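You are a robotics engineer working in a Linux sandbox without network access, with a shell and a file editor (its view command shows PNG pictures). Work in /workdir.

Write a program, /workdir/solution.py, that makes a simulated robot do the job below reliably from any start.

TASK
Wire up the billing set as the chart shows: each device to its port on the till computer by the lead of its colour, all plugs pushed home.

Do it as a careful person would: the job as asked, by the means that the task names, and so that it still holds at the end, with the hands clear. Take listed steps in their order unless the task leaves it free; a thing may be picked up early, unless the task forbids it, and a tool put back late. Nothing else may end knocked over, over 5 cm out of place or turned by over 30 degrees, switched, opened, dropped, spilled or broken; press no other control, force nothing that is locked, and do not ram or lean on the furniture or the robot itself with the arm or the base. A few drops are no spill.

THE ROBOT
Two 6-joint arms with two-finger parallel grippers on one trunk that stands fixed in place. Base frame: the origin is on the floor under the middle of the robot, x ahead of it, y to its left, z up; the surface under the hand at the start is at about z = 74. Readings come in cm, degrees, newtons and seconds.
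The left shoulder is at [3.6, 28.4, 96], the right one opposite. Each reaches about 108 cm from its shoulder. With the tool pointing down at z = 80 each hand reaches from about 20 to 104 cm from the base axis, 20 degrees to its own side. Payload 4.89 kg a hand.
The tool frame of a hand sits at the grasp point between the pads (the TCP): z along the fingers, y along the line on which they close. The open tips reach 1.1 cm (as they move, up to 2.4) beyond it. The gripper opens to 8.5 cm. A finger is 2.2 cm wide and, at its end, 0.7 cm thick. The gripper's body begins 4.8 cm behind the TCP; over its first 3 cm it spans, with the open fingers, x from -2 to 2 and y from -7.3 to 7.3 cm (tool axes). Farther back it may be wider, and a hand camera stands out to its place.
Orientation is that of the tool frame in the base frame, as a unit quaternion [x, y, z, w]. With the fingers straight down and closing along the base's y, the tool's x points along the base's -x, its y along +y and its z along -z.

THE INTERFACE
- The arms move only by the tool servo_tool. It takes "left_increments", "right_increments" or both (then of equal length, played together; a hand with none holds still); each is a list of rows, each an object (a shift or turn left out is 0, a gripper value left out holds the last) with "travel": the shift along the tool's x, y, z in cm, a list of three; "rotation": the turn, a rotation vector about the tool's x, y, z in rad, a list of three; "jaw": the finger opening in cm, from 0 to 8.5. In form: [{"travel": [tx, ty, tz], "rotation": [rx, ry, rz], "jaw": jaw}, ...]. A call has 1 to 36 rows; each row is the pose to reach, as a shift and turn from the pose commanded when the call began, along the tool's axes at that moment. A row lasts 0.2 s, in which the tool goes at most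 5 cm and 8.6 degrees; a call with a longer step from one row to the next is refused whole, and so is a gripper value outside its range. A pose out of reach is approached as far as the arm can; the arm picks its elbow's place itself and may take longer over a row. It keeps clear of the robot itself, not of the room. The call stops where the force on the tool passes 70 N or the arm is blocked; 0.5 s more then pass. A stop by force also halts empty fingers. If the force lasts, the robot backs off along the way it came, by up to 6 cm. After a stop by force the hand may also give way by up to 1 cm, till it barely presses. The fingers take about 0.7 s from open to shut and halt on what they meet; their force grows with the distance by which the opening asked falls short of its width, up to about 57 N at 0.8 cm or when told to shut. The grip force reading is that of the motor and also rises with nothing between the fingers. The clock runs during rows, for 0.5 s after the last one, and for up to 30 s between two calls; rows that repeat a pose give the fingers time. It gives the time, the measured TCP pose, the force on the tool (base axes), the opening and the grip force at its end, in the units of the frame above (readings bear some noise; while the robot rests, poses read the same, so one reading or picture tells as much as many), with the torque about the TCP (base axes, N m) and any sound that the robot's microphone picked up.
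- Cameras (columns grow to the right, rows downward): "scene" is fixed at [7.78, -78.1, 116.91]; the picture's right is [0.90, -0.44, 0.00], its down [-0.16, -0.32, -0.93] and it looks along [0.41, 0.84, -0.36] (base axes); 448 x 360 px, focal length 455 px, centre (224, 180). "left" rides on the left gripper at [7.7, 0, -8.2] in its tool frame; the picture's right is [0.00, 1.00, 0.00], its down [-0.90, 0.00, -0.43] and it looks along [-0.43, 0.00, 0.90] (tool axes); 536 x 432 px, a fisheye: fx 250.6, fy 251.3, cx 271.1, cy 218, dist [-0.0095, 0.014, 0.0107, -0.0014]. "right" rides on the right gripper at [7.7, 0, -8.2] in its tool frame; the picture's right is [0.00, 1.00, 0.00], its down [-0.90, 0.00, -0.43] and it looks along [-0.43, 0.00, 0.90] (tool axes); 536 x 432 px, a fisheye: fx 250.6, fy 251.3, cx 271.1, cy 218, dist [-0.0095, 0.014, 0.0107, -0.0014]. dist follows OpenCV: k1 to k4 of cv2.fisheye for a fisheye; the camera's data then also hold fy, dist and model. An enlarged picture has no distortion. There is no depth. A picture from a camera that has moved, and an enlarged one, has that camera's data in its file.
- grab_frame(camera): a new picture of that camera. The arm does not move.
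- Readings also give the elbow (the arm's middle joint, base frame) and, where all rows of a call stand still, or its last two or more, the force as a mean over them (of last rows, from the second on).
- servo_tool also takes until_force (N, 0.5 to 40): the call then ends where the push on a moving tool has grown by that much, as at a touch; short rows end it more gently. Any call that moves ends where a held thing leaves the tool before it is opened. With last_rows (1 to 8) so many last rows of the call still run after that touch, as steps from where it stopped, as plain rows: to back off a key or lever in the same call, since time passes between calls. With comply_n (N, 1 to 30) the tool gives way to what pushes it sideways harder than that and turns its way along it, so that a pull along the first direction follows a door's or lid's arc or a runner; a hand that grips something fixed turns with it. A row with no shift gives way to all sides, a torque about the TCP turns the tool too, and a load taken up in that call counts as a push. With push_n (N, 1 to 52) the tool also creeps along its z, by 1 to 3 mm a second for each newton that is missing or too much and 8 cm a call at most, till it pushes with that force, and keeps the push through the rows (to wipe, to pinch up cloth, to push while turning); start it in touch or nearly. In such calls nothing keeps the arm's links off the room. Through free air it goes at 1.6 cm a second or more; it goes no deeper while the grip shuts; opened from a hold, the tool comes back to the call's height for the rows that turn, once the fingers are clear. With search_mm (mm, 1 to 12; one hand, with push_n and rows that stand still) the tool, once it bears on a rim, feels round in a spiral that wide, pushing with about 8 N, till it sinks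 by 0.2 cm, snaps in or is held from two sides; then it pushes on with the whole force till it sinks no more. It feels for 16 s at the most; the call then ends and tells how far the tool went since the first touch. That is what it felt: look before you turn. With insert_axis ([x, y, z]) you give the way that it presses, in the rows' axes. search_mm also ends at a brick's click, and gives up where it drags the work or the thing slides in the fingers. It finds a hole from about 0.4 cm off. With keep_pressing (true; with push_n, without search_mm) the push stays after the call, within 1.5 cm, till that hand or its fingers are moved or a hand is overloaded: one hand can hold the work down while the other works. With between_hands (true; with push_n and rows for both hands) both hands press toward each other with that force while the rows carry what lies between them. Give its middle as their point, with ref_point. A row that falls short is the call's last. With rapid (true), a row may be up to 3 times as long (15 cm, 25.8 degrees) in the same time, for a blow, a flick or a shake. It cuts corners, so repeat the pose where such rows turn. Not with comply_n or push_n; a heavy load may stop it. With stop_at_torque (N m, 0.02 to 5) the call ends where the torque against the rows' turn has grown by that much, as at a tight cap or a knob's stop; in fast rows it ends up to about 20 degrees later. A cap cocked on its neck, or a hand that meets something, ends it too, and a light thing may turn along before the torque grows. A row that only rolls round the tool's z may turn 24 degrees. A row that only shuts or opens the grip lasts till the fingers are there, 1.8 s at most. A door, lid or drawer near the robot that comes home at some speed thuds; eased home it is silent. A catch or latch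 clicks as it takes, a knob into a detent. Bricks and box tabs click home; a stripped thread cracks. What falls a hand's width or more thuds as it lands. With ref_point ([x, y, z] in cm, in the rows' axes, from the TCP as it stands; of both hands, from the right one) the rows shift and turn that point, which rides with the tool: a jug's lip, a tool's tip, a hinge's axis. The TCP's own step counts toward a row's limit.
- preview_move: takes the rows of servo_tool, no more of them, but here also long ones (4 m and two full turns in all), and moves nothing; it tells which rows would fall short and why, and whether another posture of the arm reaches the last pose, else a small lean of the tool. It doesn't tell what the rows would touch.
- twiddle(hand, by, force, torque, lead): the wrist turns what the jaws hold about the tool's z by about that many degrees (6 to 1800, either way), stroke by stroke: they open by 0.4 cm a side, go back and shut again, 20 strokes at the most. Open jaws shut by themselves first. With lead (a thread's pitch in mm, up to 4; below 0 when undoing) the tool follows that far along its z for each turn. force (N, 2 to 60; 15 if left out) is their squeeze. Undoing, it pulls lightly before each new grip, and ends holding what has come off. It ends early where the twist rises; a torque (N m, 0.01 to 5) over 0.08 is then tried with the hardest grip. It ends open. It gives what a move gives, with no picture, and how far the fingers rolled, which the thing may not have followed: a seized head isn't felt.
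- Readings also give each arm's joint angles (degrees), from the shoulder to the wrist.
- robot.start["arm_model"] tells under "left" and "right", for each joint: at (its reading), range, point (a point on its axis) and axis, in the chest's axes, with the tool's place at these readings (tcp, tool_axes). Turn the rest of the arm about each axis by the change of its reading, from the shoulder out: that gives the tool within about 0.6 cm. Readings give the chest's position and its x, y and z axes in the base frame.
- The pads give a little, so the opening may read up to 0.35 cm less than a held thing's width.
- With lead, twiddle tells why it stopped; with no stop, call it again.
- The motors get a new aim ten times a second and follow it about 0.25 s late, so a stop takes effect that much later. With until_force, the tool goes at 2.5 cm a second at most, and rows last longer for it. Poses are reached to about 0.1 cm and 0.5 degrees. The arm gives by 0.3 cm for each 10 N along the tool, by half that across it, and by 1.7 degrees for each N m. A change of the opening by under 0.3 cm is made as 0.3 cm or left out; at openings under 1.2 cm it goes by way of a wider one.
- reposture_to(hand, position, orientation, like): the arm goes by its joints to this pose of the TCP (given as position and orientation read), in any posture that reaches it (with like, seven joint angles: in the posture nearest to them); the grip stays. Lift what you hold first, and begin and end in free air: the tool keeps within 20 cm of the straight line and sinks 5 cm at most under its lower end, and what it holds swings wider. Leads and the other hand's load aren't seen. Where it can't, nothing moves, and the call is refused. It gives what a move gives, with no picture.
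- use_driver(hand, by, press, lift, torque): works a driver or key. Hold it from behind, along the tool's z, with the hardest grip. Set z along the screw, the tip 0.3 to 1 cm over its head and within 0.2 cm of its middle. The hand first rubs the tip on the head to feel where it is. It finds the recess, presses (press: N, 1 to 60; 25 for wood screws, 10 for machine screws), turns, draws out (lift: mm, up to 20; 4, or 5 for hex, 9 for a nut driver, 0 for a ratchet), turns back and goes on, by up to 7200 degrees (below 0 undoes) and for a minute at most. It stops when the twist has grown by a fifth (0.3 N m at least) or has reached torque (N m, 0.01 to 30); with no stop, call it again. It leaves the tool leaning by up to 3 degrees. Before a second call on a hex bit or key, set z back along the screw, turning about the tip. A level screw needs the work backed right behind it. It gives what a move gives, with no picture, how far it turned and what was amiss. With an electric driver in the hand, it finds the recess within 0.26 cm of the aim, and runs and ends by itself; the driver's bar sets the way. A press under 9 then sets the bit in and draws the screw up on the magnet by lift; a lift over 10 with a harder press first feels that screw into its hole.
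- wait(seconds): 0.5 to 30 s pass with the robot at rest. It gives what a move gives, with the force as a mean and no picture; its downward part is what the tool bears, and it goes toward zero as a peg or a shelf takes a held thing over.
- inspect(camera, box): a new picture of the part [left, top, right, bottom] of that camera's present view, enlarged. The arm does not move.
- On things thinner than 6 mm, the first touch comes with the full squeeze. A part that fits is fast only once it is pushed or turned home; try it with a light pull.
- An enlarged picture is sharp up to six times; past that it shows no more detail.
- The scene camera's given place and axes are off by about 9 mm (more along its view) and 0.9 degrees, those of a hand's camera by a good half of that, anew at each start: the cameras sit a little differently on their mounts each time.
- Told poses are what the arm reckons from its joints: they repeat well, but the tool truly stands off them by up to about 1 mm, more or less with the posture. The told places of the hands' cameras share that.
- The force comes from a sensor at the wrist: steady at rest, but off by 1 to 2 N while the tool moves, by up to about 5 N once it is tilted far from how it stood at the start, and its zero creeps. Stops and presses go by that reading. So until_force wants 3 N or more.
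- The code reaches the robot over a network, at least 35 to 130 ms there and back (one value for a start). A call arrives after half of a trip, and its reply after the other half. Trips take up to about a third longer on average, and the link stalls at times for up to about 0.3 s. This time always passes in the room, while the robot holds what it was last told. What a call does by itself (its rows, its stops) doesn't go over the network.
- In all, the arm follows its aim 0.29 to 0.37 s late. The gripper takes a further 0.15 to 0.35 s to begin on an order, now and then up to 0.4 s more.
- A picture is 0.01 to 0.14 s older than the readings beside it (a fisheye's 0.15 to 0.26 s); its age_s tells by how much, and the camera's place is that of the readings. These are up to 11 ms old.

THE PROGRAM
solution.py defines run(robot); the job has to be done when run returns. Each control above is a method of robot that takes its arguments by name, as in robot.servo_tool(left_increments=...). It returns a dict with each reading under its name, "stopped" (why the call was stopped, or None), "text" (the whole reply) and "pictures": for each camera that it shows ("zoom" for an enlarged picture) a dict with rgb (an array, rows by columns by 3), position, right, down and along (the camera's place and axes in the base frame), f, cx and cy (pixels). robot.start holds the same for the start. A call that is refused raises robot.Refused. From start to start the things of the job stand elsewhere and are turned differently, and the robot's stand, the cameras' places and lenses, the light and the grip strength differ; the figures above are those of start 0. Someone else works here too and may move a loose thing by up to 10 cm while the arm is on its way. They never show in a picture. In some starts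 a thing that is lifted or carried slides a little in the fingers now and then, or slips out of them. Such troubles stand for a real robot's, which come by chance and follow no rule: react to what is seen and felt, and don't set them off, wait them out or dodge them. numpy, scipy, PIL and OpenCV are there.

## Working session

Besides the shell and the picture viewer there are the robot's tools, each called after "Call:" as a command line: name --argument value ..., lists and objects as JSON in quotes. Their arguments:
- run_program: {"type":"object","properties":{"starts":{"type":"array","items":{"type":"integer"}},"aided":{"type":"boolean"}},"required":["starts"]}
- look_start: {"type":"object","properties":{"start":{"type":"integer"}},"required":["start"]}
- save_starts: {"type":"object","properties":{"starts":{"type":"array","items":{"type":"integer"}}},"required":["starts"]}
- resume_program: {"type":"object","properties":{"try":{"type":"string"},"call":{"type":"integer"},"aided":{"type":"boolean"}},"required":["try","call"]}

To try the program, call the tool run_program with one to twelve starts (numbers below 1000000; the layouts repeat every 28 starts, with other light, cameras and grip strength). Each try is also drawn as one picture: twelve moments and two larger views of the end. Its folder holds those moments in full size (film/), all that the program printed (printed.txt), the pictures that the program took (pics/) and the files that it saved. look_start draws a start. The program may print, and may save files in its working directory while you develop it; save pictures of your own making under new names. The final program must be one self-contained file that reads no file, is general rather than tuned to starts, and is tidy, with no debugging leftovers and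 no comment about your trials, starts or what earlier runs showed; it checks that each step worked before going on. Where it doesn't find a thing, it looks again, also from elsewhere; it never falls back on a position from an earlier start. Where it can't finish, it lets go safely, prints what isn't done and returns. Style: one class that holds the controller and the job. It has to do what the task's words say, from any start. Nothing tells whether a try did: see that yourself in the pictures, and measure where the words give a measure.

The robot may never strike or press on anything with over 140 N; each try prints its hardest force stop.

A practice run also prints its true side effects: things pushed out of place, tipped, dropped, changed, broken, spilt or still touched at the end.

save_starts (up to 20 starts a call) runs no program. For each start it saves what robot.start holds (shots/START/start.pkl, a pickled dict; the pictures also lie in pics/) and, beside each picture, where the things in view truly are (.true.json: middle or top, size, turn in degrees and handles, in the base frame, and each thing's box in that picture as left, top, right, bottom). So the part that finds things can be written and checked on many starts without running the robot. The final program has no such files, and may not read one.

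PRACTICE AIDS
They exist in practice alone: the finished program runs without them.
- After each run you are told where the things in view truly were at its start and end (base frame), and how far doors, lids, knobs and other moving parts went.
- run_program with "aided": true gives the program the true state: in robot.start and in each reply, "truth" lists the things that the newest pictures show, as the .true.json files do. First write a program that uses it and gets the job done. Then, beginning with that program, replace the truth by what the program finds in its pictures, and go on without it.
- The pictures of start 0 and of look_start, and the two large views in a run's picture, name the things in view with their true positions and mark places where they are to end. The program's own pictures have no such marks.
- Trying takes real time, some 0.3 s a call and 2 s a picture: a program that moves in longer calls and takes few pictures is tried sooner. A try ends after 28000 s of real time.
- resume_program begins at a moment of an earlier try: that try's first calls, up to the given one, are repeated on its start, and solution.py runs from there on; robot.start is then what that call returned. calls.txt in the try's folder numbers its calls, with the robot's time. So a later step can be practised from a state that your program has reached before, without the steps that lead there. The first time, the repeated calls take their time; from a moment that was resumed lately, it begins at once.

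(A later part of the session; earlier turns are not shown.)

View /workdir/view/a.png

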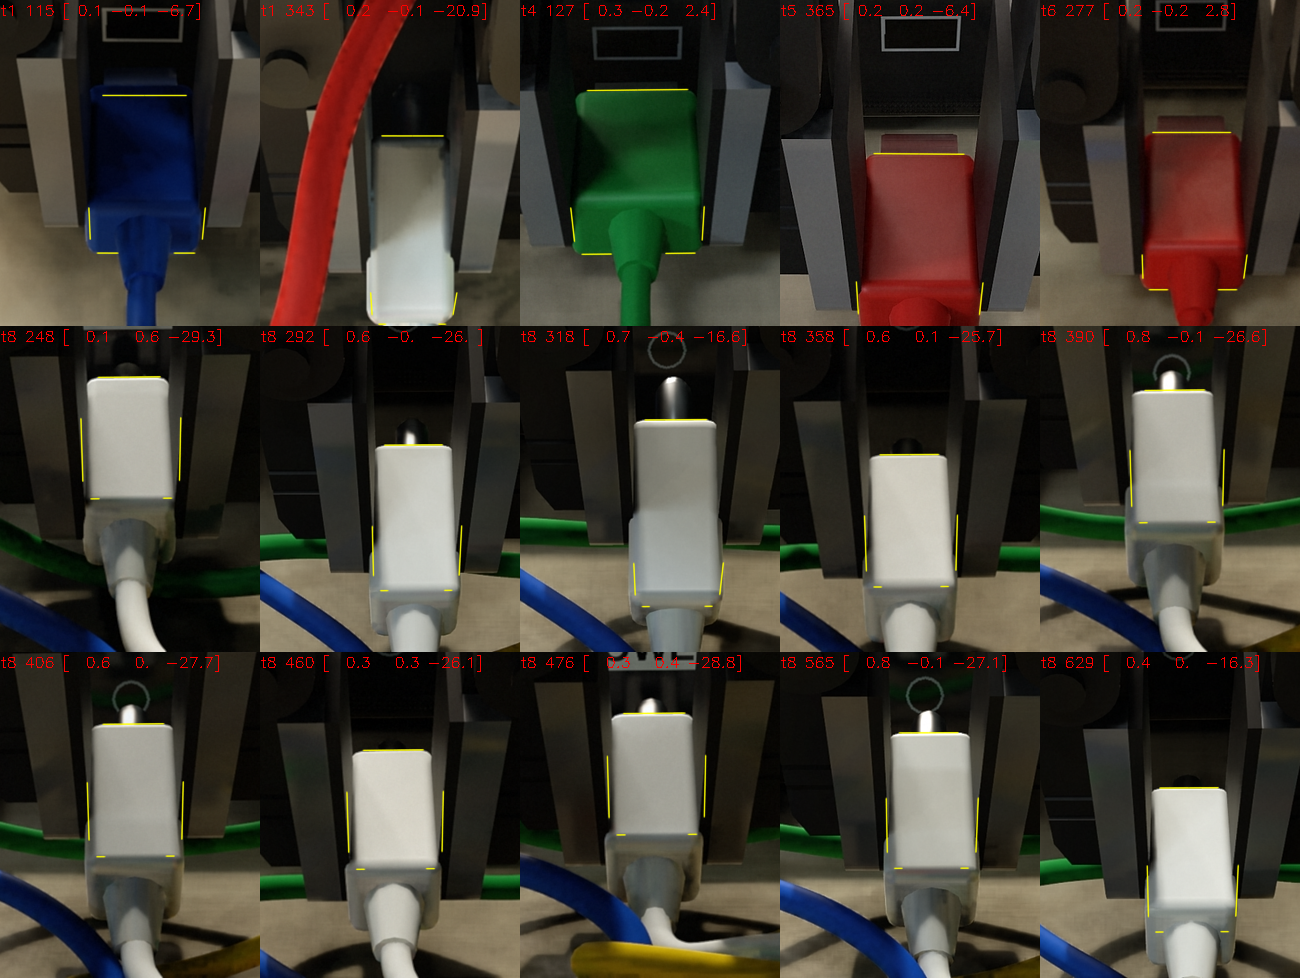

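```bash
cd /workdir && wc -l src/*.py && cat src/a_head.py src/b_table.py
```

```text
  266 src/a_head.py
  116 src/b_table.py
  100 src/b_ugrip.py
   75 src/b_vhold.py
  215 src/c_core.py
  426 src/d_job.py
   58 src/z_dev.py
 1256 total
"""Wire up the billing set: each device to its port on the till, by the lead of its colour.

Lengths are in cm and angles in degrees, in the base frame unless a name says otherwise.
A "place" is (x, y, yaw) on the table. A plug's yaw points along its tip, a socket's into it.
"""
import itertools

import cv2
import numpy as np
from scipy.optimize import least_squares
from scipy.sparse import coo_matrix
from scipy.sparse.csgraph import dijkstra
from scipy.spatial.transform import Rotation

HANDS = ("left", "right")
SIDE = {"left": 1, "right": -1}
OTHER = {"left": "right", "right": "left"}
UP = np.array([0.0, 0.0, 1.0])

# The billing set. Every socket sits under a label in the colour of its lead.
TABLE_Z, SOCKET_Z, LABEL_Z = 74.0, 76.2, 77.7
LABEL_SIZE = (3.35, 0.97)
PORTS = {"red": 8.0, "blue": 4.0, "white": 0.0, "green": -4.0, "yellow": -8.0}
COLOURS = tuple(PORTS)
DEVICE = {"red": "reader", "blue": "printer", "white": "power supply", "green": "display",
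          "yellow": "card terminal"}
DEVICE_HAND = {"red": "left", "blue": "left", "white": "right", "green": "right", "yellow": "right"}
LABEL_CHROMA = {"red": (0.55, -0.05), "blue": (-0.2, 0.35), "white": (0.0, 0.0),
                "green": (-0.4, -0.35), "yellow": (0.15, -1.1)}
RIM = {"red": (1.4, 0.63), "blue": (1.4, 0.63), "white": (0.72, 0.72), "green": (1.6, 0.63),
       "yellow": (1.37, 0.965)}
# Housings as blocks of (setback from the face, depth, width, height).
BLOCKS = {"till": [(0, 12.6, 20.8, 5.4)], "blue": [(0, 12.5, 10.5, 10.7)],
          "red": [(0, 9.5, 7, 5.4), (2.5, 6, 7, 13.5)],
          "green": [(0, 9.5, 7, 5.4), (2.5, 5, 12, 18)],
          "yellow": [(0, 11.5, 6.8, 5.9)], "white": [(0, 12, 5.2, 4.8)]}

# The gripper fits before the reader's socket only if the printer's is this far from it.
PRINTER_SPACING = 12.8

# Plugs as (width, thickness, length of the metal tip).
PLUG = {"red": (1.7, 1.1, 0.9), "blue": (1.7, 1.1, 0.9), "white": (1.3, 1.3, 0.9),
        "green": (2.0, 1.2, 0.9), "yellow": (1.6, 1.4, 1.3)}
BODY, CABLE = 2.8, 0.4
LEAD_SPAN = 44.0
LYING_Z = TABLE_Z + 0.6
CELL = 0.1

# The gripper.
CAMERA_IN_TOOL = np.array([7.7, 0.0, -8.2])
FINGERTIP = 2.43
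TILT = 9.0
ARM_BASE = {hand: np.array([6.0, SIDE[hand] * 42.0]) for hand in HANDS}


def heading(yaw):
    """The level unit vector that points at this yaw."""
    return np.array([np.cos(np.radians(yaw)), np.sin(np.radians(yaw)), 0.0])


def wrap(angle):
    return (angle + 180) % 360 - 180


def level_axes(yaw):
    """Columns ahead, left and up of something that stands level at this yaw."""
    return np.stack([heading(yaw), heading(yaw + 90), UP], axis=1)


def tool_axes(yaw, tilt):
    """Fingers down and leaning towards yaw by tilt, with the camera behind them."""
    lean = Rotation.from_euler("y", -tilt, degrees=True).as_matrix()
    return level_axes(yaw) @ lean @ np.diag([-1.0, 1.0, -1.0])


def located(place, z, local):
    """Points given as (ahead, left, up) of a place at height z."""
    return np.array([place[0], place[1], z]) + np.asarray(local, float) @ level_axes(place[2]).T


def beside(place, offset):
    """The place that lies this far to the left of another."""
    return np.array([*located(place, 0, [0, offset, 0])[:2], place[2]])


def viewpoint(target, distance, yaw, tilt, off_axis=24):
    """The tool's pose that shows a point from this distance, clear of the fingers."""
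    axes = tool_axes(yaw, tilt)
    eye = target - distance * tool_axes(yaw, tilt + off_axis)[:, 2]
    return eye - axes @ CAMERA_IN_TOOL, axes


def remounted(view, mount):
    """The view with its camera shifted by mount[:3] and turned by mount[3:], in tool axes."""
    tool = view["tool"][1]
    turn = Rotation.from_rotvec(tool @ mount[3:]).as_matrix()
    return {**view, "eye": view["told"][0] + tool @ mount[:3], "axes": view["told"][1] @ turn.T}


def project(view, points):
    local = (points - view["eye"]) @ view["axes"].T
    return view["centre"] + view["f"] * local[..., :2] / np.maximum(local[..., 2:], 1e-3)


def sample(image, pixels):
    """The image's values at a grid of pixel positions; NaN outside of it."""
    grid = pixels.reshape(-1, pixels.shape[-2], 2).astype(np.float32)
    values = cv2.remap(image, grid, None, cv2.INTER_LINEAR, borderValue=(np.nan,) * 4)
    return values.reshape(pixels.shape[:-1] + image.shape[2:])


def tint(rgb, colour):
    """How strongly each pixel shows this colour."""
    red, green, blue = np.moveaxis(rgb, -1, 0)
    if colour == "white":
        return rgb.min(axis=-1)
    return {"red": red - (green + blue) / 2, "blue": blue - (red + green) / 2,
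            "green": green - (red + blue) / 2, "yellow": (red + green) / 2 - blue}[colour]


def chroma(rgb):
    """Colour without brightness: the logarithms of red and blue over green."""
    level = np.log(rgb + 8)
    return level[..., [0, 2]] - level[..., [1]]


def label_maps(view, place, reach):
    """Try a label at each point of a grid round a place.

    Gives the points, how much brighter a label there is than its surround, and its chroma.
    """
    step = 0.1
    ahead, left = np.meshgrid(np.arange(-reach[0], reach[0], 0.2),
                              np.arange(-reach[1], reach[1], step), indexing="ij")
    points = located(place, LABEL_Z, np.stack([ahead, left, 0 * left], axis=-1))

    def band(*heights):
        return np.mean([sample(view["rgb"], project(view, points + UP * z)) for z in heights], 0)

    def patch(image, width, offset=0.0):
        count = int(width / step) | 1
        mean = cv2.filter2D(image, -1, np.full((1, count), 1 / count))
        return np.roll(mean, round(offset / step), axis=1)

    upper, lower = band(0.15, 0.33), band(-0.15, -0.33)
    middle = (upper + lower) / 2
    inside = np.array([patch(middle, 1, offset) for offset in (-1.1, 0, 1.1)]
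                      + [patch(upper, 3), patch(lower, 3)])
    around = np.array([patch(band(0.8), 3), patch(band(-0.8, -0.95), 3),
                       patch(middle, 0.3, 2), patch(middle, 0.3, -2)])
    contrast = np.log((inside.max(-1).min(0) + 15) / (around.max(-1).max(0) + 15))
    contrast[:, :22] = contrast[:, -22:] = np.nan
    return points, contrast, chroma(inside.mean(0))


def find_labels(view, place, reach, row, shades, turns=(0, -8, 8, -18, 18)):
    """The best score and place of a row {colour: offset} of labels near a place."""
    best = (-np.inf, place)
    for turn in turns:
        yaw = place[2] + turn
        points, contrast, shade = label_maps(view, (*place[:2], yaw), np.add(reach, (0, 2.2)))
        total = 0
        for colour, offset in row.items():
            miss = np.linalg.norm(shade - shades[colour], axis=-1)
            score = np.tanh(2 * contrast) * np.exp(-(miss / (0.2 + 0.4 * np.hypot(*shades[colour]))) ** 2)
            score = np.fmax(score, 0)
            give = np.ones((2 * round(abs(offset) / 3) + 1, 2 * round(abs(offset)) + 1), np.uint8)
            score = 0.8 * cv2.dilate(score, give) + 0.2 * score
            total = total + np.roll(score, -round(offset / 0.1), axis=1)
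        index = np.unravel_index(total.argmax(), total.shape)
        if total[index] > best[0]:
            best = (total[index], np.array([*points[index][:2], yaw]))
    return best


def find_edges(view, image, segments, span):
    """Look for the outline of a bright thing across the given segments (n, 2, 3).

    The segments run anticlockwise as the camera sees them. Gives for each a pixel on the
    outermost strong edge, the outward normal there, and the edge's steepness.
    """
    ends = project(view, segments)
    along = ends[:, 1] - ends[:, 0]
    normal = along[:, ::-1] * (-1, 1) / np.linalg.norm(along, axis=1, keepdims=True)
    line = ends[:, :1] + np.linspace(0, 1, 16)[:, None] * along[:, None]
    offsets = np.linspace(span, -span, 61)
    profile = sample(image, line[:, :, None] + offsets[:, None] * normal[:, None, None]).mean(1)
    slope = np.nan_to_num(np.gradient(profile, axis=1)) / (span / 30)
    found = np.zeros(len(slope))
    for k, rise in enumerate(slope):
        first = peak = np.argmax(rise >= 0.6 * rise.max())
        while peak + 1 < len(rise) and rise[peak + 1] >= 0.6 * rise.max():
            peak += 1
        found[k] = np.average(offsets[first:peak + 1],
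                              weights=np.maximum(rise[first:peak + 1] - 0.6 * rise.max(), 1e-6))
    return ends.mean(1) + found[:, None] * normal, normal, slope.max(1)


def edge_misses(view, segments, edges):
    """How far, in pixels, each segment lies from the edge that was found for it."""
    return ((project(view, segments.mean(1)) - edges[0]) * edges[1]).sum(1)


def label_outline(place):
    """Eight segments on a label's edge."""
    w, h = np.divide(LABEL_SIZE, 2)
    stops = np.linspace(0.2 - w, w - 0.2, 4)
    half = [((0, a, h), (0, b, h)) for a, b in zip(stops, stops[1:])]
    half = np.array(half + [((0, w, h - 0.15), (0, w, 0.15 - h))])
    return located(place, LABEL_Z, np.concatenate([half, -half]))


def label_edges(view, place, colour, slack):
    """The edges of a label that is expected within slack of a place."""
    span = slack * view["f"] / np.linalg.norm(located(place, LABEL_Z, [0, 0, 0]) - view["eye"])
    return find_edges(view, tint(view["rgb"], colour), label_outline(place), span)


def fit_labels(view, place, row):
    """Refine the place of a row of labels by their edges; gives it and the misfit in cm."""
    scale = np.linalg.norm(located(place, LABEL_Z, [0, 0, 0]) - view["eye"]) / view["f"]

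    def misses(trial):
        return np.concatenate([edge_misses(view, label_outline(beside(trial, row[colour])), found)
                               for colour, found in edges.items()]) * scale

    for slack in (0.35, 0.22):
        edges = {colour: label_edges(view, beside(place, offset), colour, slack)
                 for colour, offset in row.items()}
        fit = least_squares(misses, place, loss="soft_l1", f_scale=0.03)
        place = fit.x
    return place, np.median(abs(fit.fun))


def label_shade(view, place):
    """The mean chroma of the middle of the label at a place."""
    left, up = np.meshgrid(np.linspace(-0.9, 0.9, 31), (-0.33, -0.15, 0.15, 0.33))
    points = located(place, LABEL_Z, np.stack([0 * left, left, up], axis=-1))
    return chroma(sample(view["rgb"], project(view, points)).mean((0, 1)))


def fit_mount(views, places):
    """Fit a camera's mount and the till's place to views of the till's labels.

    Each view may also be a little off by itself. Gives the mount, the place and the misfit in cm.
    """
    sightings = [{} for _ in views]
    for (view, place, edges), colour in itertools.product(zip(views, places, sightings), COLOURS):
        score, label = find_labels(view, beside(place, PORTS[colour]), (2.5, 1.5), {colour: 0},
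                                   LABEL_CHROMA, turns=(0,))
        if score > 0.15:
            edges[colour] = label_edges(view, fit_labels(view, label, {colour: 0})[0], colour, 0.25)

    def misses(trial):
        errors, own = [], trial[9:].reshape(-1, 6)
        for view, edges, extra in zip(views, sightings, own):
            view = remounted(view, trial[:6] + extra)
            scale = np.linalg.norm(located(trial[6:9], LABEL_Z, [0, 0, 0]) - view["eye"]) / view["f"]
            errors += [edge_misses(view, label_outline(beside(trial[6:9], PORTS[colour])), found) * scale
                       for colour, found in edges.items()]
        return np.concatenate(errors + [trial[:6] * np.repeat((0.01, 1.0), 3),
                                        (own * np.repeat((0.4, 12), 3)).ravel()])

    start = np.r_[np.zeros(6), np.mean(places, axis=0), np.zeros(6 * len(views))]
    fit = least_squares(misses, start, loss="soft_l1", f_scale=0.03, x_scale="jac")
    return fit.x[:6], fit.x[6:9], np.median(abs(fit.fun)) + abs(fit.x[9:]).max() / 10


def table_grid(low, high):
    """Points at the height of a lying plug, a cell apart, between two corners."""
    x, y = np.meshgrid(np.arange(low[0], high[0], CELL), np.arange(low[1], high[1], CELL), indexing="ij")
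    return np.stack([x, y, np.full_like(x, LYING_Z)], axis=-1)


def bare_table(top):
    """What a picture of the table from above would show without the leads and devices."""
    bright, shade = top.sum(-1), chroma(top)
    usual = np.median(shade[bright >= np.median(bright)], axis=0)
    plain = (np.linalg.norm(shade - usual, axis=-1) < 0.25) & (bright > 0.25 * np.median(bright))
    plain = cv2.erode(plain.astype(np.float32), np.ones((3, 3), np.uint8))[..., None]
    spread = cv2.GaussianBlur(np.dstack([top * plain, plain]), (0, 0), 1 / CELL) + 1e-4
    filled = np.where(plain, top, spread[..., :3] / spread[..., 3:])
    return cv2.medianBlur(filled.astype(np.uint8), 45).astype(np.float32), spread[..., 3] > 0.03


def lead_masks(view, grid):
    """For each colour, how strongly a lead of that colour shows at each grid point (1 is sure)."""
    soft = cv2.GaussianBlur(view["rgb"], (0, 0), view["f"] / 700)
    top = np.nan_to_num(sample(soft, project(view, grid)))
    seen = top.any(-1)
    top[~seen] = np.median(top[seen], axis=0) if seen.any() else 0
    ground, near_table = bare_table(top)
    red, green, blue = np.moveaxis(np.log((top + 8) / (ground + 8)), -1, 0)
    signs = {"red": [(red - green - 0.15) / 0.35, (red - blue - 0.1) / 0.35],
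             "green": [(green - red - 0.12) / 0.3, (green - blue + 0.1) / 0.2],
             "blue": [(blue - red - 0.3) / 0.45, (blue - green - 0.15) / 0.3],
             "yellow": [(red - blue - 0.3) / 0.35, (green - blue - 0.25) / 0.35, (red - green + 0.2) / 0.08],
             "white": [(blue - 0.08) / 0.17, (blue - red - 0.03) / 0.09, (red + 0.12) / 0.12]}
    return {colour: np.maximum(np.min(tests, axis=0), 0) * (seen & near_table)
            for colour, tests in signs.items()}


def on_grid(mask, grid, points):
    """A mask's values at points of the table; 0 off the grid."""
    return np.nan_to_num(sample(mask, ((points[..., :2] - grid[0, 0, :2]) / CELL)[..., ::-1]))


def patch_points(ahead, left):
    return np.array(list(itertools.product(ahead, left, [0.0])))


def plug_scores(mask, grid, places, colour, eye):
    """How well a plug with its cable behind it fits the mask at each of the places."""
    width, thickness, _ = PLUG[colour]
    ahead, left = (np.stack([np.cos(yaw), np.sin(yaw)], axis=-1)
                   for yaw in (np.radians(places[:, 2]), np.radians(places[:, 2] + 90)))
    slant = (places[:, :2] - eye[:2]) / (eye[2] - LYING_Z) * (thickness - 0.3)
    ahead = ahead * (BODY + abs((slant * ahead).sum(1, keepdims=True))) / 2
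    left = left * (width + abs((slant * left).sum(1, keepdims=True))) / 2

    def cover(along, across):
        local = patch_points(along, across)
        points = places[:, None, :2] + local[:, :1] * ahead[:, None] + local[:, 1:2] * left[:, None]
        return on_grid(mask, grid, points).reshape(len(places), len(along), len(across))

    body = cover(np.linspace(-0.88, 0.88, 7), np.linspace(-0.78, 0.78, 4)).mean((1, 2))
    flanks = cover(np.linspace(-0.8, 0.8, 4), (-1.3, 1.3)).mean((1, 2))
    ends = cover((-1.18, 1.18), (-0.8, 0.8)).mean((1, 2))
    cable = cover((-1.4, -1.8, -2.2), (-0.25, 0, 0.25)).max(2).mean(1)
    beyond = cover((1.6, 2.0), (-0.2, 0, 0.2)).mean((1, 2))
    return body - 0.5 * flanks - 0.4 * ends + 0.3 * (cable - beyond)


def find_plugs(mask, grid, colour, eyes):
    """The plugs that a colour's mask shows, as (score, place), the best first."""
    mask = cv2.GaussianBlur(np.minimum(mask, 1), (0, 0), 0.8)
    bulk = cv2.GaussianBlur(mask, (0, 0), 0.55 / CELL)
    peaks = grid[(bulk > 0.42) & (bulk == cv2.dilate(bulk, np.ones((15, 15), np.uint8)))]
    found = []
    for peak in peaks[:25]:
        eye = min(eyes, key=lambda eye: np.linalg.norm(eye - peak))
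        place = np.array([*peak[:2], 0.0])
        for shift, turns in ((0.9, np.arange(0, 360, 12)), (0.3, np.arange(-9, 10, 3)),
                             (0.1, np.arange(-3, 4))):
            shifts = np.linspace(-shift, shift, 7)
            places = place + np.array(list(itertools.product(shifts, shifts, turns)))
            scores = plug_scores(mask, grid, places, colour, eye)
            place = places[scores.argmax()]
        found.append((scores.max(), np.array([*place[:2], wrap(place[2])])))
    plugs = []
    for score, place in sorted(found, key=lambda plug: -plug[0]):
        if score > 0.7 and all(np.linalg.norm(place[:2] - other[:2]) > 1.6 for _, other in plugs):
            plugs.append((score, place))
    return plugs


def trace_cable(masks, grid, colour, start, end):
    """The course of a lead between two points: along its colour, else under other leads."""
    any_lead = np.minimum(np.max(list(masks.values()), axis=0), 1)
    cost = 1 / (0.02 + np.minimum(masks[colour], 2) + 0.15 * any_lead)[::2, ::2]
    points = grid[::2, ::2].reshape(-1, 3)
    index = np.arange(cost.size).reshape(cost.shape)
    pairs = [(index[1:], index[:-1], 1), (index[:, 1:], index[:, :-1], 1),
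             (index[1:, 1:], index[:-1, :-1], 1.41), (index[1:, :-1], index[:-1, 1:], 1.41)]
    a, b, length = (np.concatenate(part) for part in
                    zip(*[(a.ravel(), b.ravel(), np.full(a.size, length)) for a, b, length in pairs]))
    graph = coo_matrix((length * (cost.flat[a] + cost.flat[b]), (a, b)), shape=(cost.size,) * 2)
    first, last = (np.linalg.norm(points[:, :2] - point[:2], axis=1).argmin() for point in (start, end))
    before = dijkstra(graph, directed=False, indices=last, return_predecessors=True)[1]
    course = [first]
    while course[-1] != last:
        course.append(before[course[-1]])
    return points[course]


def covered_by(masks, grid, colour, course):
    """For each other colour, about the length of this lead's course that it lies on."""
    own = on_grid(masks[colour], grid, course)
    hidden = np.maximum(1 - own / (0.6 * np.median(own) + 1e-3), 0) * 2 * CELL
    others = [other for other in masks if other != colour]
    shown = np.array([on_grid(masks[other], grid, course) for other in others])
    return {other: hidden[(shown.argmax(0) == k) & (shown[k] > 0.6)].sum() for k, other in enumerate(others)}
```

```bash
cd /workdir && cat src/b_ugrip.py src/b_vhold.py src/c_core.py
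```

```text
def grasp_pose(place, height, tilt=TILT):
    """The tool's pose that takes what lies at a place, with the fingertips at this height."""
    axes = tool_axes(place[2], tilt)
    return located(place, TABLE_Z + height, [-0.2, 0, 0]) - FINGERTIP * axes[:, 2], axes


def raised(pose, height):
    return pose[0] + UP * height, pose[1]


def hand_axes(tool):
    """The axes (ahead, left, up) of a plug that was taken as it lay flat."""
    return tool @ tool_axes(0, TILT).T


def plugging_pose(socket, grip, gap):
    """The tool's pose that holds a plug's body this far in front of a socket.

    A grip is the plug's (ahead, left, up, pitch) from the TCP, in the hand's axes.
    """
    axes = tool_axes(socket[2], TILT - grip[3])
    return located(socket, SOCKET_Z, [-BODY / 2 - gap, 0, 0]) - hand_axes(axes) @ grip[:3], axes


def gripper_points(opening):
    """Points on the outside of the gripper and its camera, in tool axes."""
    rings = [(1.1, opening / 2 + 0.7, 0), (1.1, opening / 2 + 1.4, 3.0), (1.4, opening / 2 + 3.1, 3.8),
             (1.4, opening / 2 + 3.1, 5.8), (2.0, 6.5, 8.5), (3.8, 6.0, 11)]
    points = [(a * x, b * y, FINGERTIP - back) for x, y, back in rings
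              for a in (-1, 0, 1) for b in (-1, 1)]
    return np.array(points + list(itertools.product((6, 10), (-3, 0, 3), (-6.5,))))


def clearance(points, blocks):
    """The least level distance from the points to any block that reaches up to them."""
    least = 20.0
    for place, (setback, depth, width, height) in blocks:
        local = (points - located(place, TABLE_Z, [setback + depth / 2, 0, 0])) @ level_axes(place[2])
        outside = abs(local[local[:, 2] < height + 0.3, :2]) - (depth / 2, width / 2)
        if len(outside):
            least = min(least, outside.max(1).min())
    return least


def crowding(masks, grid, colour, place, width):
    """The area (cm2) of other leads where the fingers would close on a place."""
    across = np.arange(-width / 2 - 1.4, width / 2 + 1.4, CELL)
    points = located(place, 0, patch_points(np.arange(-1.4, 1.0, CELL), across))
    return sum((on_grid(mask, grid, points) > 0.8).sum() * CELL ** 2
               for other, mask in masks.items() if other != colour)


def find_cable(mask, grid, place):
    """The place of the cable that runs by a place, or None."""
    local = (grid[mask > 0.8] - located(place, LYING_Z, [0, 0, 0])) @ level_axes(place[2])
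    local = local[(abs(local[:, 0]) < 1.5) & (abs(local[:, 1]) < 1.3)]
    if len(local) < 40:
        return None
    slope, left = np.polyfit(local[:, 0], local[:, 1], 1)
    return beside(place, left) + (0, 0, np.degrees(np.arctan(slope)))


def rim_points(colour, grow):
    """Points round a socket's rim, grown by so much, as (ahead, left, up)."""
    w, h = np.divide(RIM[colour], 2)
    if colour == "white":
        angles = np.linspace(0, 2 * np.pi, 24, endpoint=False)
        return (w + grow) * np.stack([0 * angles, np.cos(angles), np.sin(angles)], axis=-1)
    run = np.linspace(-0.8, 0.8, 6)
    half = np.array([(0, t * w, h + grow) for t in run] + [(0, w + grow, t * h) for t in run])
    return np.concatenate([half, -half])


def find_rim(view, place, colour, reach):
    """The score (up to 1) and place of the best thin, bright rim of a socket near a place."""
    pixels_per_cm = view["f"] / np.linalg.norm(located(place, SOCKET_Z, [0, 0, 0]) - view["eye"])
    for blur, span, count in ((0.03, reach, int(reach / 0.03) | 1), (0.015, 0.08, 17)):
        light = np.log(cv2.GaussianBlur(view["rgb"].min(-1), (0, 0), blur * pixels_per_cm) + 10)
        steps = np.linspace(-span, span, count)
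        shifts = patch_points(steps, steps)[:, None]
        inner, line, outer = (
            sample(light, project(view, located(place, SOCKET_Z, shifts + rim_points(colour, grow))))
            for grow in (-0.13, 0, 0.13))
        ridge = np.nan_to_num(line - np.maximum(inner, outer))
        scores = (np.tanh(ridge / 0.2) + 0.1 * np.tanh(ridge)).mean(1) / 1.1
        place = np.array([*located(place, 0, shifts[scores.argmax(), 0])[:2], place[2]])
    return scores.max(), place


def drawn_along(end, start, target, length):
    """Where a lead's end comes to lie when a point this far along the lead is drawn to a target."""
    if length < 1:
        return np.array([*target[:2], end[2]])
    for point in np.linspace(start[:2], target[:2], 6)[1:]:
        behind = end[:2] - point
        if np.linalg.norm(behind) > length:
            end = np.r_[point + behind * length / np.linalg.norm(behind), np.degrees(np.arctan2(*behind[::-1]))]
    return end


def plug_shade(view, colour):
    """How strongly each pixel shows a plug's colour, with shadows partly evened out."""
    return np.maximum(tint(view["rgb"], colour), 0) / np.sqrt(view["rgb"].max(-1) + 10)


def plug_outline(colour, grow=0.0):
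    """Segments on the front, side and rear edges of a plug that is seen from behind and above."""
    w, t = PLUG[colour][0] / 2 - 0.015, PLUG[colour][1] / 2 - 0.12
    a, corner = BODY / 2 - 0.12, 0.065 + grow / np.sqrt(2)
    left = [((a + corner, 0, t + corner), (a + corner, w - 0.15, t + corner)),
            ((-a, w + grow, t - 0.1), (-a, w + grow, 0.15 - t)),
            ((-a - corner, w - 0.1, -t - corner), (-a - corner, 0.42, -t - corner))]
    return np.concatenate([left, np.array(left)[:, ::-1] * (1, -1, 1)])


def held_points(view, grips, local):
    """Where points of a held plug are, for each of the grips (n, 4)."""
    position, tool = view["tool"]
    pitched = Rotation.from_euler("y", -grips[:, 3:], degrees=True).as_matrix()
    points = np.einsum("nij,...j->n...i", pitched, local)
    return position + (points + grips[:, :3].reshape(-1, *[1] * (local.ndim - 1), 3)) @ hand_axes(tool).T


def outline_scores(view, colour, placed):
    """How well a plug's outline fits the picture in each of several poses (1 is perfectly).

    placed turns points of the plug into an array of base frame points for each pose.
    """
    middles = placed(np.zeros((1, 3)))
    blur = 0.03 * view["f"] / np.linalg.norm(middles.mean((0, 1)) - view["eye"])
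    image = cv2.GaussianBlur(plug_shade(view, colour), (0, 0), blur)
    level = np.nanpercentile(sample(image, project(view, middles)), 70)
    image = np.minimum(image / max(level, 2), 1) ** 2
    inner, outer = (sample(image, project(view, placed(plug_outline(colour, grow).mean(1))))
                    for grow in (-0.07, 0.07))
    return np.nan_to_num(inner - outer).mean(1)


def fit_grip(view, grip, colour):
    """See how a plug sits in the fingers, beginning with how it sat before."""
    ray = held_points(view, grip[None], np.zeros(3))[0] - view["eye"]
    scale = np.linalg.norm(ray) / view["f"]
    ray = ray @ hand_axes(view["tool"][1]) * (1, 0, 1) / np.linalg.norm(ray)
    ways = np.array([[-ray[2], 0, ray[0], 0], [*ray, 0], [0, 1, 0, 0], [0, 0, 0, 1]])
    steps = np.array(list(itertools.product(np.arange(-1.2, 1.01, 0.05), np.arange(-0.9, 1, 0.3),
                                            (-0.1, 0, 0.1), np.arange(-32, 33, 4))))
    trials = grip + steps @ ways
    scores = outline_scores(view, colour, lambda local: held_points(view, trials, local))
    found = trials[(scores - abs(steps) @ (0.05, 0.08, 0, 0.002)).argmax()]
    outline = plug_outline(colour)
    edges = find_edges(view, plug_shade(view, colour), held_points(view, found[None], outline)[0], 0.11 / scale)

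    def misses(trial):
        miss = edge_misses(view, held_points(view, trial[None], outline)[0], edges) * scale
        return np.r_[miss, (trial - grip) * (0.1, 0.01, 0.06, 0.0005)]

    return least_squares(misses, found).x * (1, 0, 1, 1)


def plug_gap(view, socket, colour):
    """The score of the best plug in a socket, and how far its body stands off the face."""
    steps = np.array(list(itertools.product(np.arange(-0.2, PLUG[colour][2] + 0.2, 0.05),
                                            np.linspace(-0.2, 0.2, 5), np.linspace(-0.08, 0.08, 5),
                                            np.linspace(-0.08, 0.08, 5))))
    gap, left, rise, skew = steps.T[:, :, None]

    def placed(local):
        back = BODY / 2 - local[:, 0]
        return located(socket, SOCKET_Z, np.stack(
            [-gap - back, local[:, 1] + left + skew * back, local[:, 2] + rise * back], axis=-1))

    scores = outline_scores(view, colour, placed) - abs(steps) @ (0, 0.1, 0.6, 0.3)
    return scores.max(), steps[scores.argmax(), 0]


class Wiring:
    """Drives the two hands and their cameras, and does the job with them."""

    def __init__(self, robot):
        self.robot = robot
        self.reading = robot.start
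        self.aim = {hand: self.pose(hand) for hand in HANDS}
        self.lens = {hand: (robot.start["pictures"][hand], self.pose(hand)) for hand in HANDS}
        self.mount = {hand: np.zeros(6) for hand in HANDS}
        self.shades = {hand: dict(LABEL_CHROMA) for hand in HANDS}
        self.counter = np.zeros(3)
        self.places = {}
        self.grid, self.masks, self.plugs, self.courses = None, {}, {}, {}
        self.grips = {}
        self.filled = set()
        self.setbacks = dict.fromkeys(COLOURS, 0)

    # ----- moving -----

    def pose(self, hand):
        return (np.array(self.reading[f"{hand}_position"], float),
                Rotation.from_quat(self.reading[f"{hand}_orientation"]).as_matrix())

    def force(self, hand):
        return np.array(self.reading[f"{hand}_contact_force"], float)

    def width(self, hand):
        return self.reading[f"{hand}_width"]

    def offset(self, hand, pose):
        """The shift and turn from the commanded pose to another, in tool axes."""
        position, axes = self.aim[hand]
        return (pose[0] - position) @ axes, Rotation.from_matrix(axes.T @ pose[1]).as_rotvec()

    def move(self, goals, jaws=None, step=4.0, hold=1, touching=False, **options):
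        """Take the hands straight to their poses, together; tells whether they got there."""
        offsets = {hand: self.offset(hand, pose) for hand, pose in goals.items()}
        count = max(max(np.linalg.norm(shift) / step, np.degrees(np.linalg.norm(turn)) / 7.5)
                    for shift, turn in offsets.values())
        count = int(np.clip(np.ceil(count), 1, 36 - hold))
        parts = [k / count for k in range(1, count + 1)] + [1] * hold
        for hand, (shift, turn) in offsets.items():
            jaw = {"jaw": jaws[hand]} if jaws and hand in jaws else {}
            options[f"{hand}_increments"] = [
                {"travel": (shift * part).tolist(), "rotation": (turn * part).tolist(), **jaw}
                for part in parts]
        self.reading = self.robot.servo_tool(**options)
        stopped = self.reading["stopped"] or ""
        arrived = not stopped
        for hand, goal in goals.items():
            self.aim[hand] = goal
            shift, turn = self.offset(hand, self.pose(hand))
            astray = np.linalg.norm(shift) > 0.4 or np.linalg.norm(turn) > 0.04
            if stopped or (astray and not touching):
                self.aim[hand], arrived = self.pose(hand), False
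            elif not touching:
                self.aim[hand] = (goal[0] + goal[1] @ shift / 3,
                                  goal[1] @ Rotation.from_rotvec(turn / 3).as_matrix())
        for hand in list(self.grips):
            if self.width(hand) < 0.9 or f"({hand} hand): the held thing left" in stopped:
                del self.grips[hand]
        return arrived

    def convey(self, goals, **options):
        """Move hands that hold plugs; if one loses its plug, the move is taken up again."""
        held = len(self.grips)
        arrived = self.move(goals, step=2.5, hold=0, **options)
        return self.convey(goals, **options) if len(self.grips) < held else arrived

    def reaches(self, hand, *poses):
        """Whether the hand could go through these poses from where it is."""
        rows = [{"travel": shift.tolist(), "rotation": turn.tolist()}
                for shift, turn in (self.offset(hand, pose) for pose in poses)]
        reply = self.robot.preview_move(**{f"{hand}_increments": rows})
        return "every row is in reach" in reply["text"]

    def parked(self, hand):
        return np.array([38.0, self.counter[1] + SIDE[hand] * 34, 102.0]), tool_axes(0, 0)

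    def at_height(self, hand, z):
        position, axes = self.aim[hand]
        return np.r_[position[:2], z], axes

    # ----- finding the till and the devices -----

    def look(self, hand, target, half):
        """An enlarged picture round a point, from a box that is 2 * half pixels wide."""
        lens, (then_position, then_axes) = self.lens[hand]
        position, axes = self.pose(hand)
        seen = then_position + then_axes @ ((target - position) @ axes) - lens["position"]
        right, down, along = np.array([lens["right"], lens["down"], lens["along"]]) @ seen
        across = max(np.hypot(right, down), 1e-6)
        pixel = np.array([right, down]) / across * np.arctan2(across, along) * lens["f"]
        size = np.array(lens["rgb"].shape[1::-1])
        pixel = np.clip(pixel + (lens["cx"], lens["cy"]), half, size - half).astype(int)
        box = [*(pixel - half).tolist(), *(pixel + half).tolist()]
        zoom = self.robot.inspect(camera=hand, box=box)["pictures"]["zoom"]
        view = {"rgb": zoom["rgb"].astype(np.float32), "f": zoom["f"], "tool": (position, axes),
                "centre": np.array([zoom["cx"], zoom["cy"]]),
                "told": (np.array(zoom["position"]),
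                         np.array([zoom["right"], zoom["down"], zoom["along"]]))}
        return remounted(view, self.mount[hand])

    def find_counter(self):
        """Find the till's row of labels roughly, from one place after another."""
        for x, y in ((40, 0), (36, 16), (36, -16), (50, 0), (32, 0)):
            self.move({hand: (np.array([x, y + SIDE[hand] * 14, 99.0]), tool_axes(0, 28))
                       for hand in HANDS}, hold=2)
            views = [self.look(hand, np.array([x + 17, y + SIDE[hand] * 9, LABEL_Z]), 150)
                     for hand in HANDS]
            score, place = max((find_labels(view, (x + 17, y, 0), (12, 26), PORTS, LABEL_CHROMA)
                                for view in views), key=lambda found: found[0])
            if score > 2:
                self.places["till"], self.counter = place, place * (1, 1, 0)
                return
        raise RuntimeError("the till was not found")

    def calibrate(self, hand):
        """Work out how this hand's camera sits on its mount, from four views of the till."""
        side = SIDE[hand]
        for distance in (23, 25, 21):
            self.mount[hand] = np.zeros(6)
            target = located(self.places["till"], LABEL_Z, [0, 0, 0])
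            views, places = [], []
            for yaw, tilt in ((0, 12), (side * 28, 25), (0, 40), (-side * 38, 25)):
                self.move({hand: viewpoint(target, distance, yaw, tilt),
                           OTHER[hand]: self.parked(OTHER[hand])}, hold=2)
                view = self.look(hand, target, 125)
                score, place = find_labels(view, self.places["till"], (4, 14), PORTS, LABEL_CHROMA)
                if score > 1.5:
                    views.append(view)
                    places.append(place)
            if len(views) >= 3:
                mount, place, misfit = fit_mount(views, places)
                self.note("mount", hand, mount, place, misfit)
                if misfit < 0.08:
                    self.mount[hand], self.places["till"], self.counter = mount, place, place * (1, 1, 0)
                    views = [remounted(view, mount) for view in views]
                    self.shades[hand] = {
                        colour: np.nanmedian([label_shade(view, beside(place, offset)) for view in views], 0)
                        for colour, offset in PORTS.items()}
                    return
            self.find_counter()
        raise RuntimeError(f"the {hand} camera could not be calibrated")

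    def seek(self, hand, view, name):
        """Note where the till, or the device of a colour, stands; tells whether the view shows it."""
        if name == "till":
            row, around, reach = PORTS, self.counter, (12, 20)
        else:
            row, around, reach = {name: 0}, beside(self.places["till"], SIDE[DEVICE_HAND[name]] * 26), (12, 15)
        score, place = find_labels(view, around, reach, row, self.shades[hand])
        place, misfit = fit_labels(view, place, row)
        found = score > 0.4 * len(row) and misfit < 0.08
        if not found or name not in self.places or abs(place - self.places[name]) @ (1, 1, .2) > 0.8: self.note("seek", name, found, score, place, misfit, self.places.get(name))  # dev
        if found:
            self.places[name] = place
        return found

    def find_set(self):
        """Find the till and the devices anew, looking from elsewhere for those that don't show."""
        missing = ["till", *COLOURS]
        for offset, tilt in ((22, 22), (16, 14), (28, 14), (34, 28)):
            targets = {hand: located(self.counter, LABEL_Z, [0, SIDE[hand] * offset, 0]) for hand in HANDS}
            self.move({hand: viewpoint(target, 27, 0, tilt) for hand, target in targets.items()},
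                      dict.fromkeys(HANDS, 8.5), hold=2)
            if "till" in missing:
                if self.seek("left", self.look("left", located(self.counter, LABEL_Z, [0, 0, 0]), 100), "till"):
                    missing.remove("till")
            for hand, target in targets.items():
                wanted = [name for name in missing if DEVICE_HAND.get(name) == hand]
                view = self.look(hand, target, 130) if wanted else None
                missing = [name for name in missing if not (name in wanted and self.seek(hand, view, name))]
            if not missing:
                return

    def find_again(self, hand, colour, end):
        """Look for a socket that isn't where it was, with the plug still in hand."""
        name = "till" if end == "till" else colour
        self.convey({hand: self.at_height(hand, 92)})
        for yaw in (0, 20, -20):
            target = located(self.socket(colour, end), LABEL_Z, [0, 0, 0])
            self.move({hand: viewpoint(target, 29, yaw, 22, 20)}, step=2.5, hold=2)
            if self.seek(hand, self.look(hand, target, 130), name):
                return True
        return False

    def socket(self, colour, end):
        return beside(self.places["till"], PORTS[colour]) if end == "till" else self.places[colour]

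    def set_socket(self, colour, end, place):
        if end == "till":
            self.places["till"] = beside(place, -PORTS[colour])
        else:
            self.places[colour] = place

    def open_ends(self, colour):
        return [end for end in ("device", "till") if (colour, end) not in self.filled]

    def blocks(self):
        """The housings, and the edge of the next work place on the left."""
        return [(place, block) for name, place in self.places.items() for block in BLOCKS[name]] + [
            (beside(self.counter, 45), (-35, 50, 18, 14))]

    def printer_excess(self):
        """How far the printer would have to move aside to leave room before the reader."""
        if "blue" not in self.places or "red" not in self.places:
            return 0.0
        across = (self.places["blue"] - self.places["red"])[:2] @ heading(self.places["red"][2] + 90)[:2]
        return PRINTER_SPACING - across if across > 0 else 0.0

    def note(self, *words):  # dev
        pass  # dev
```

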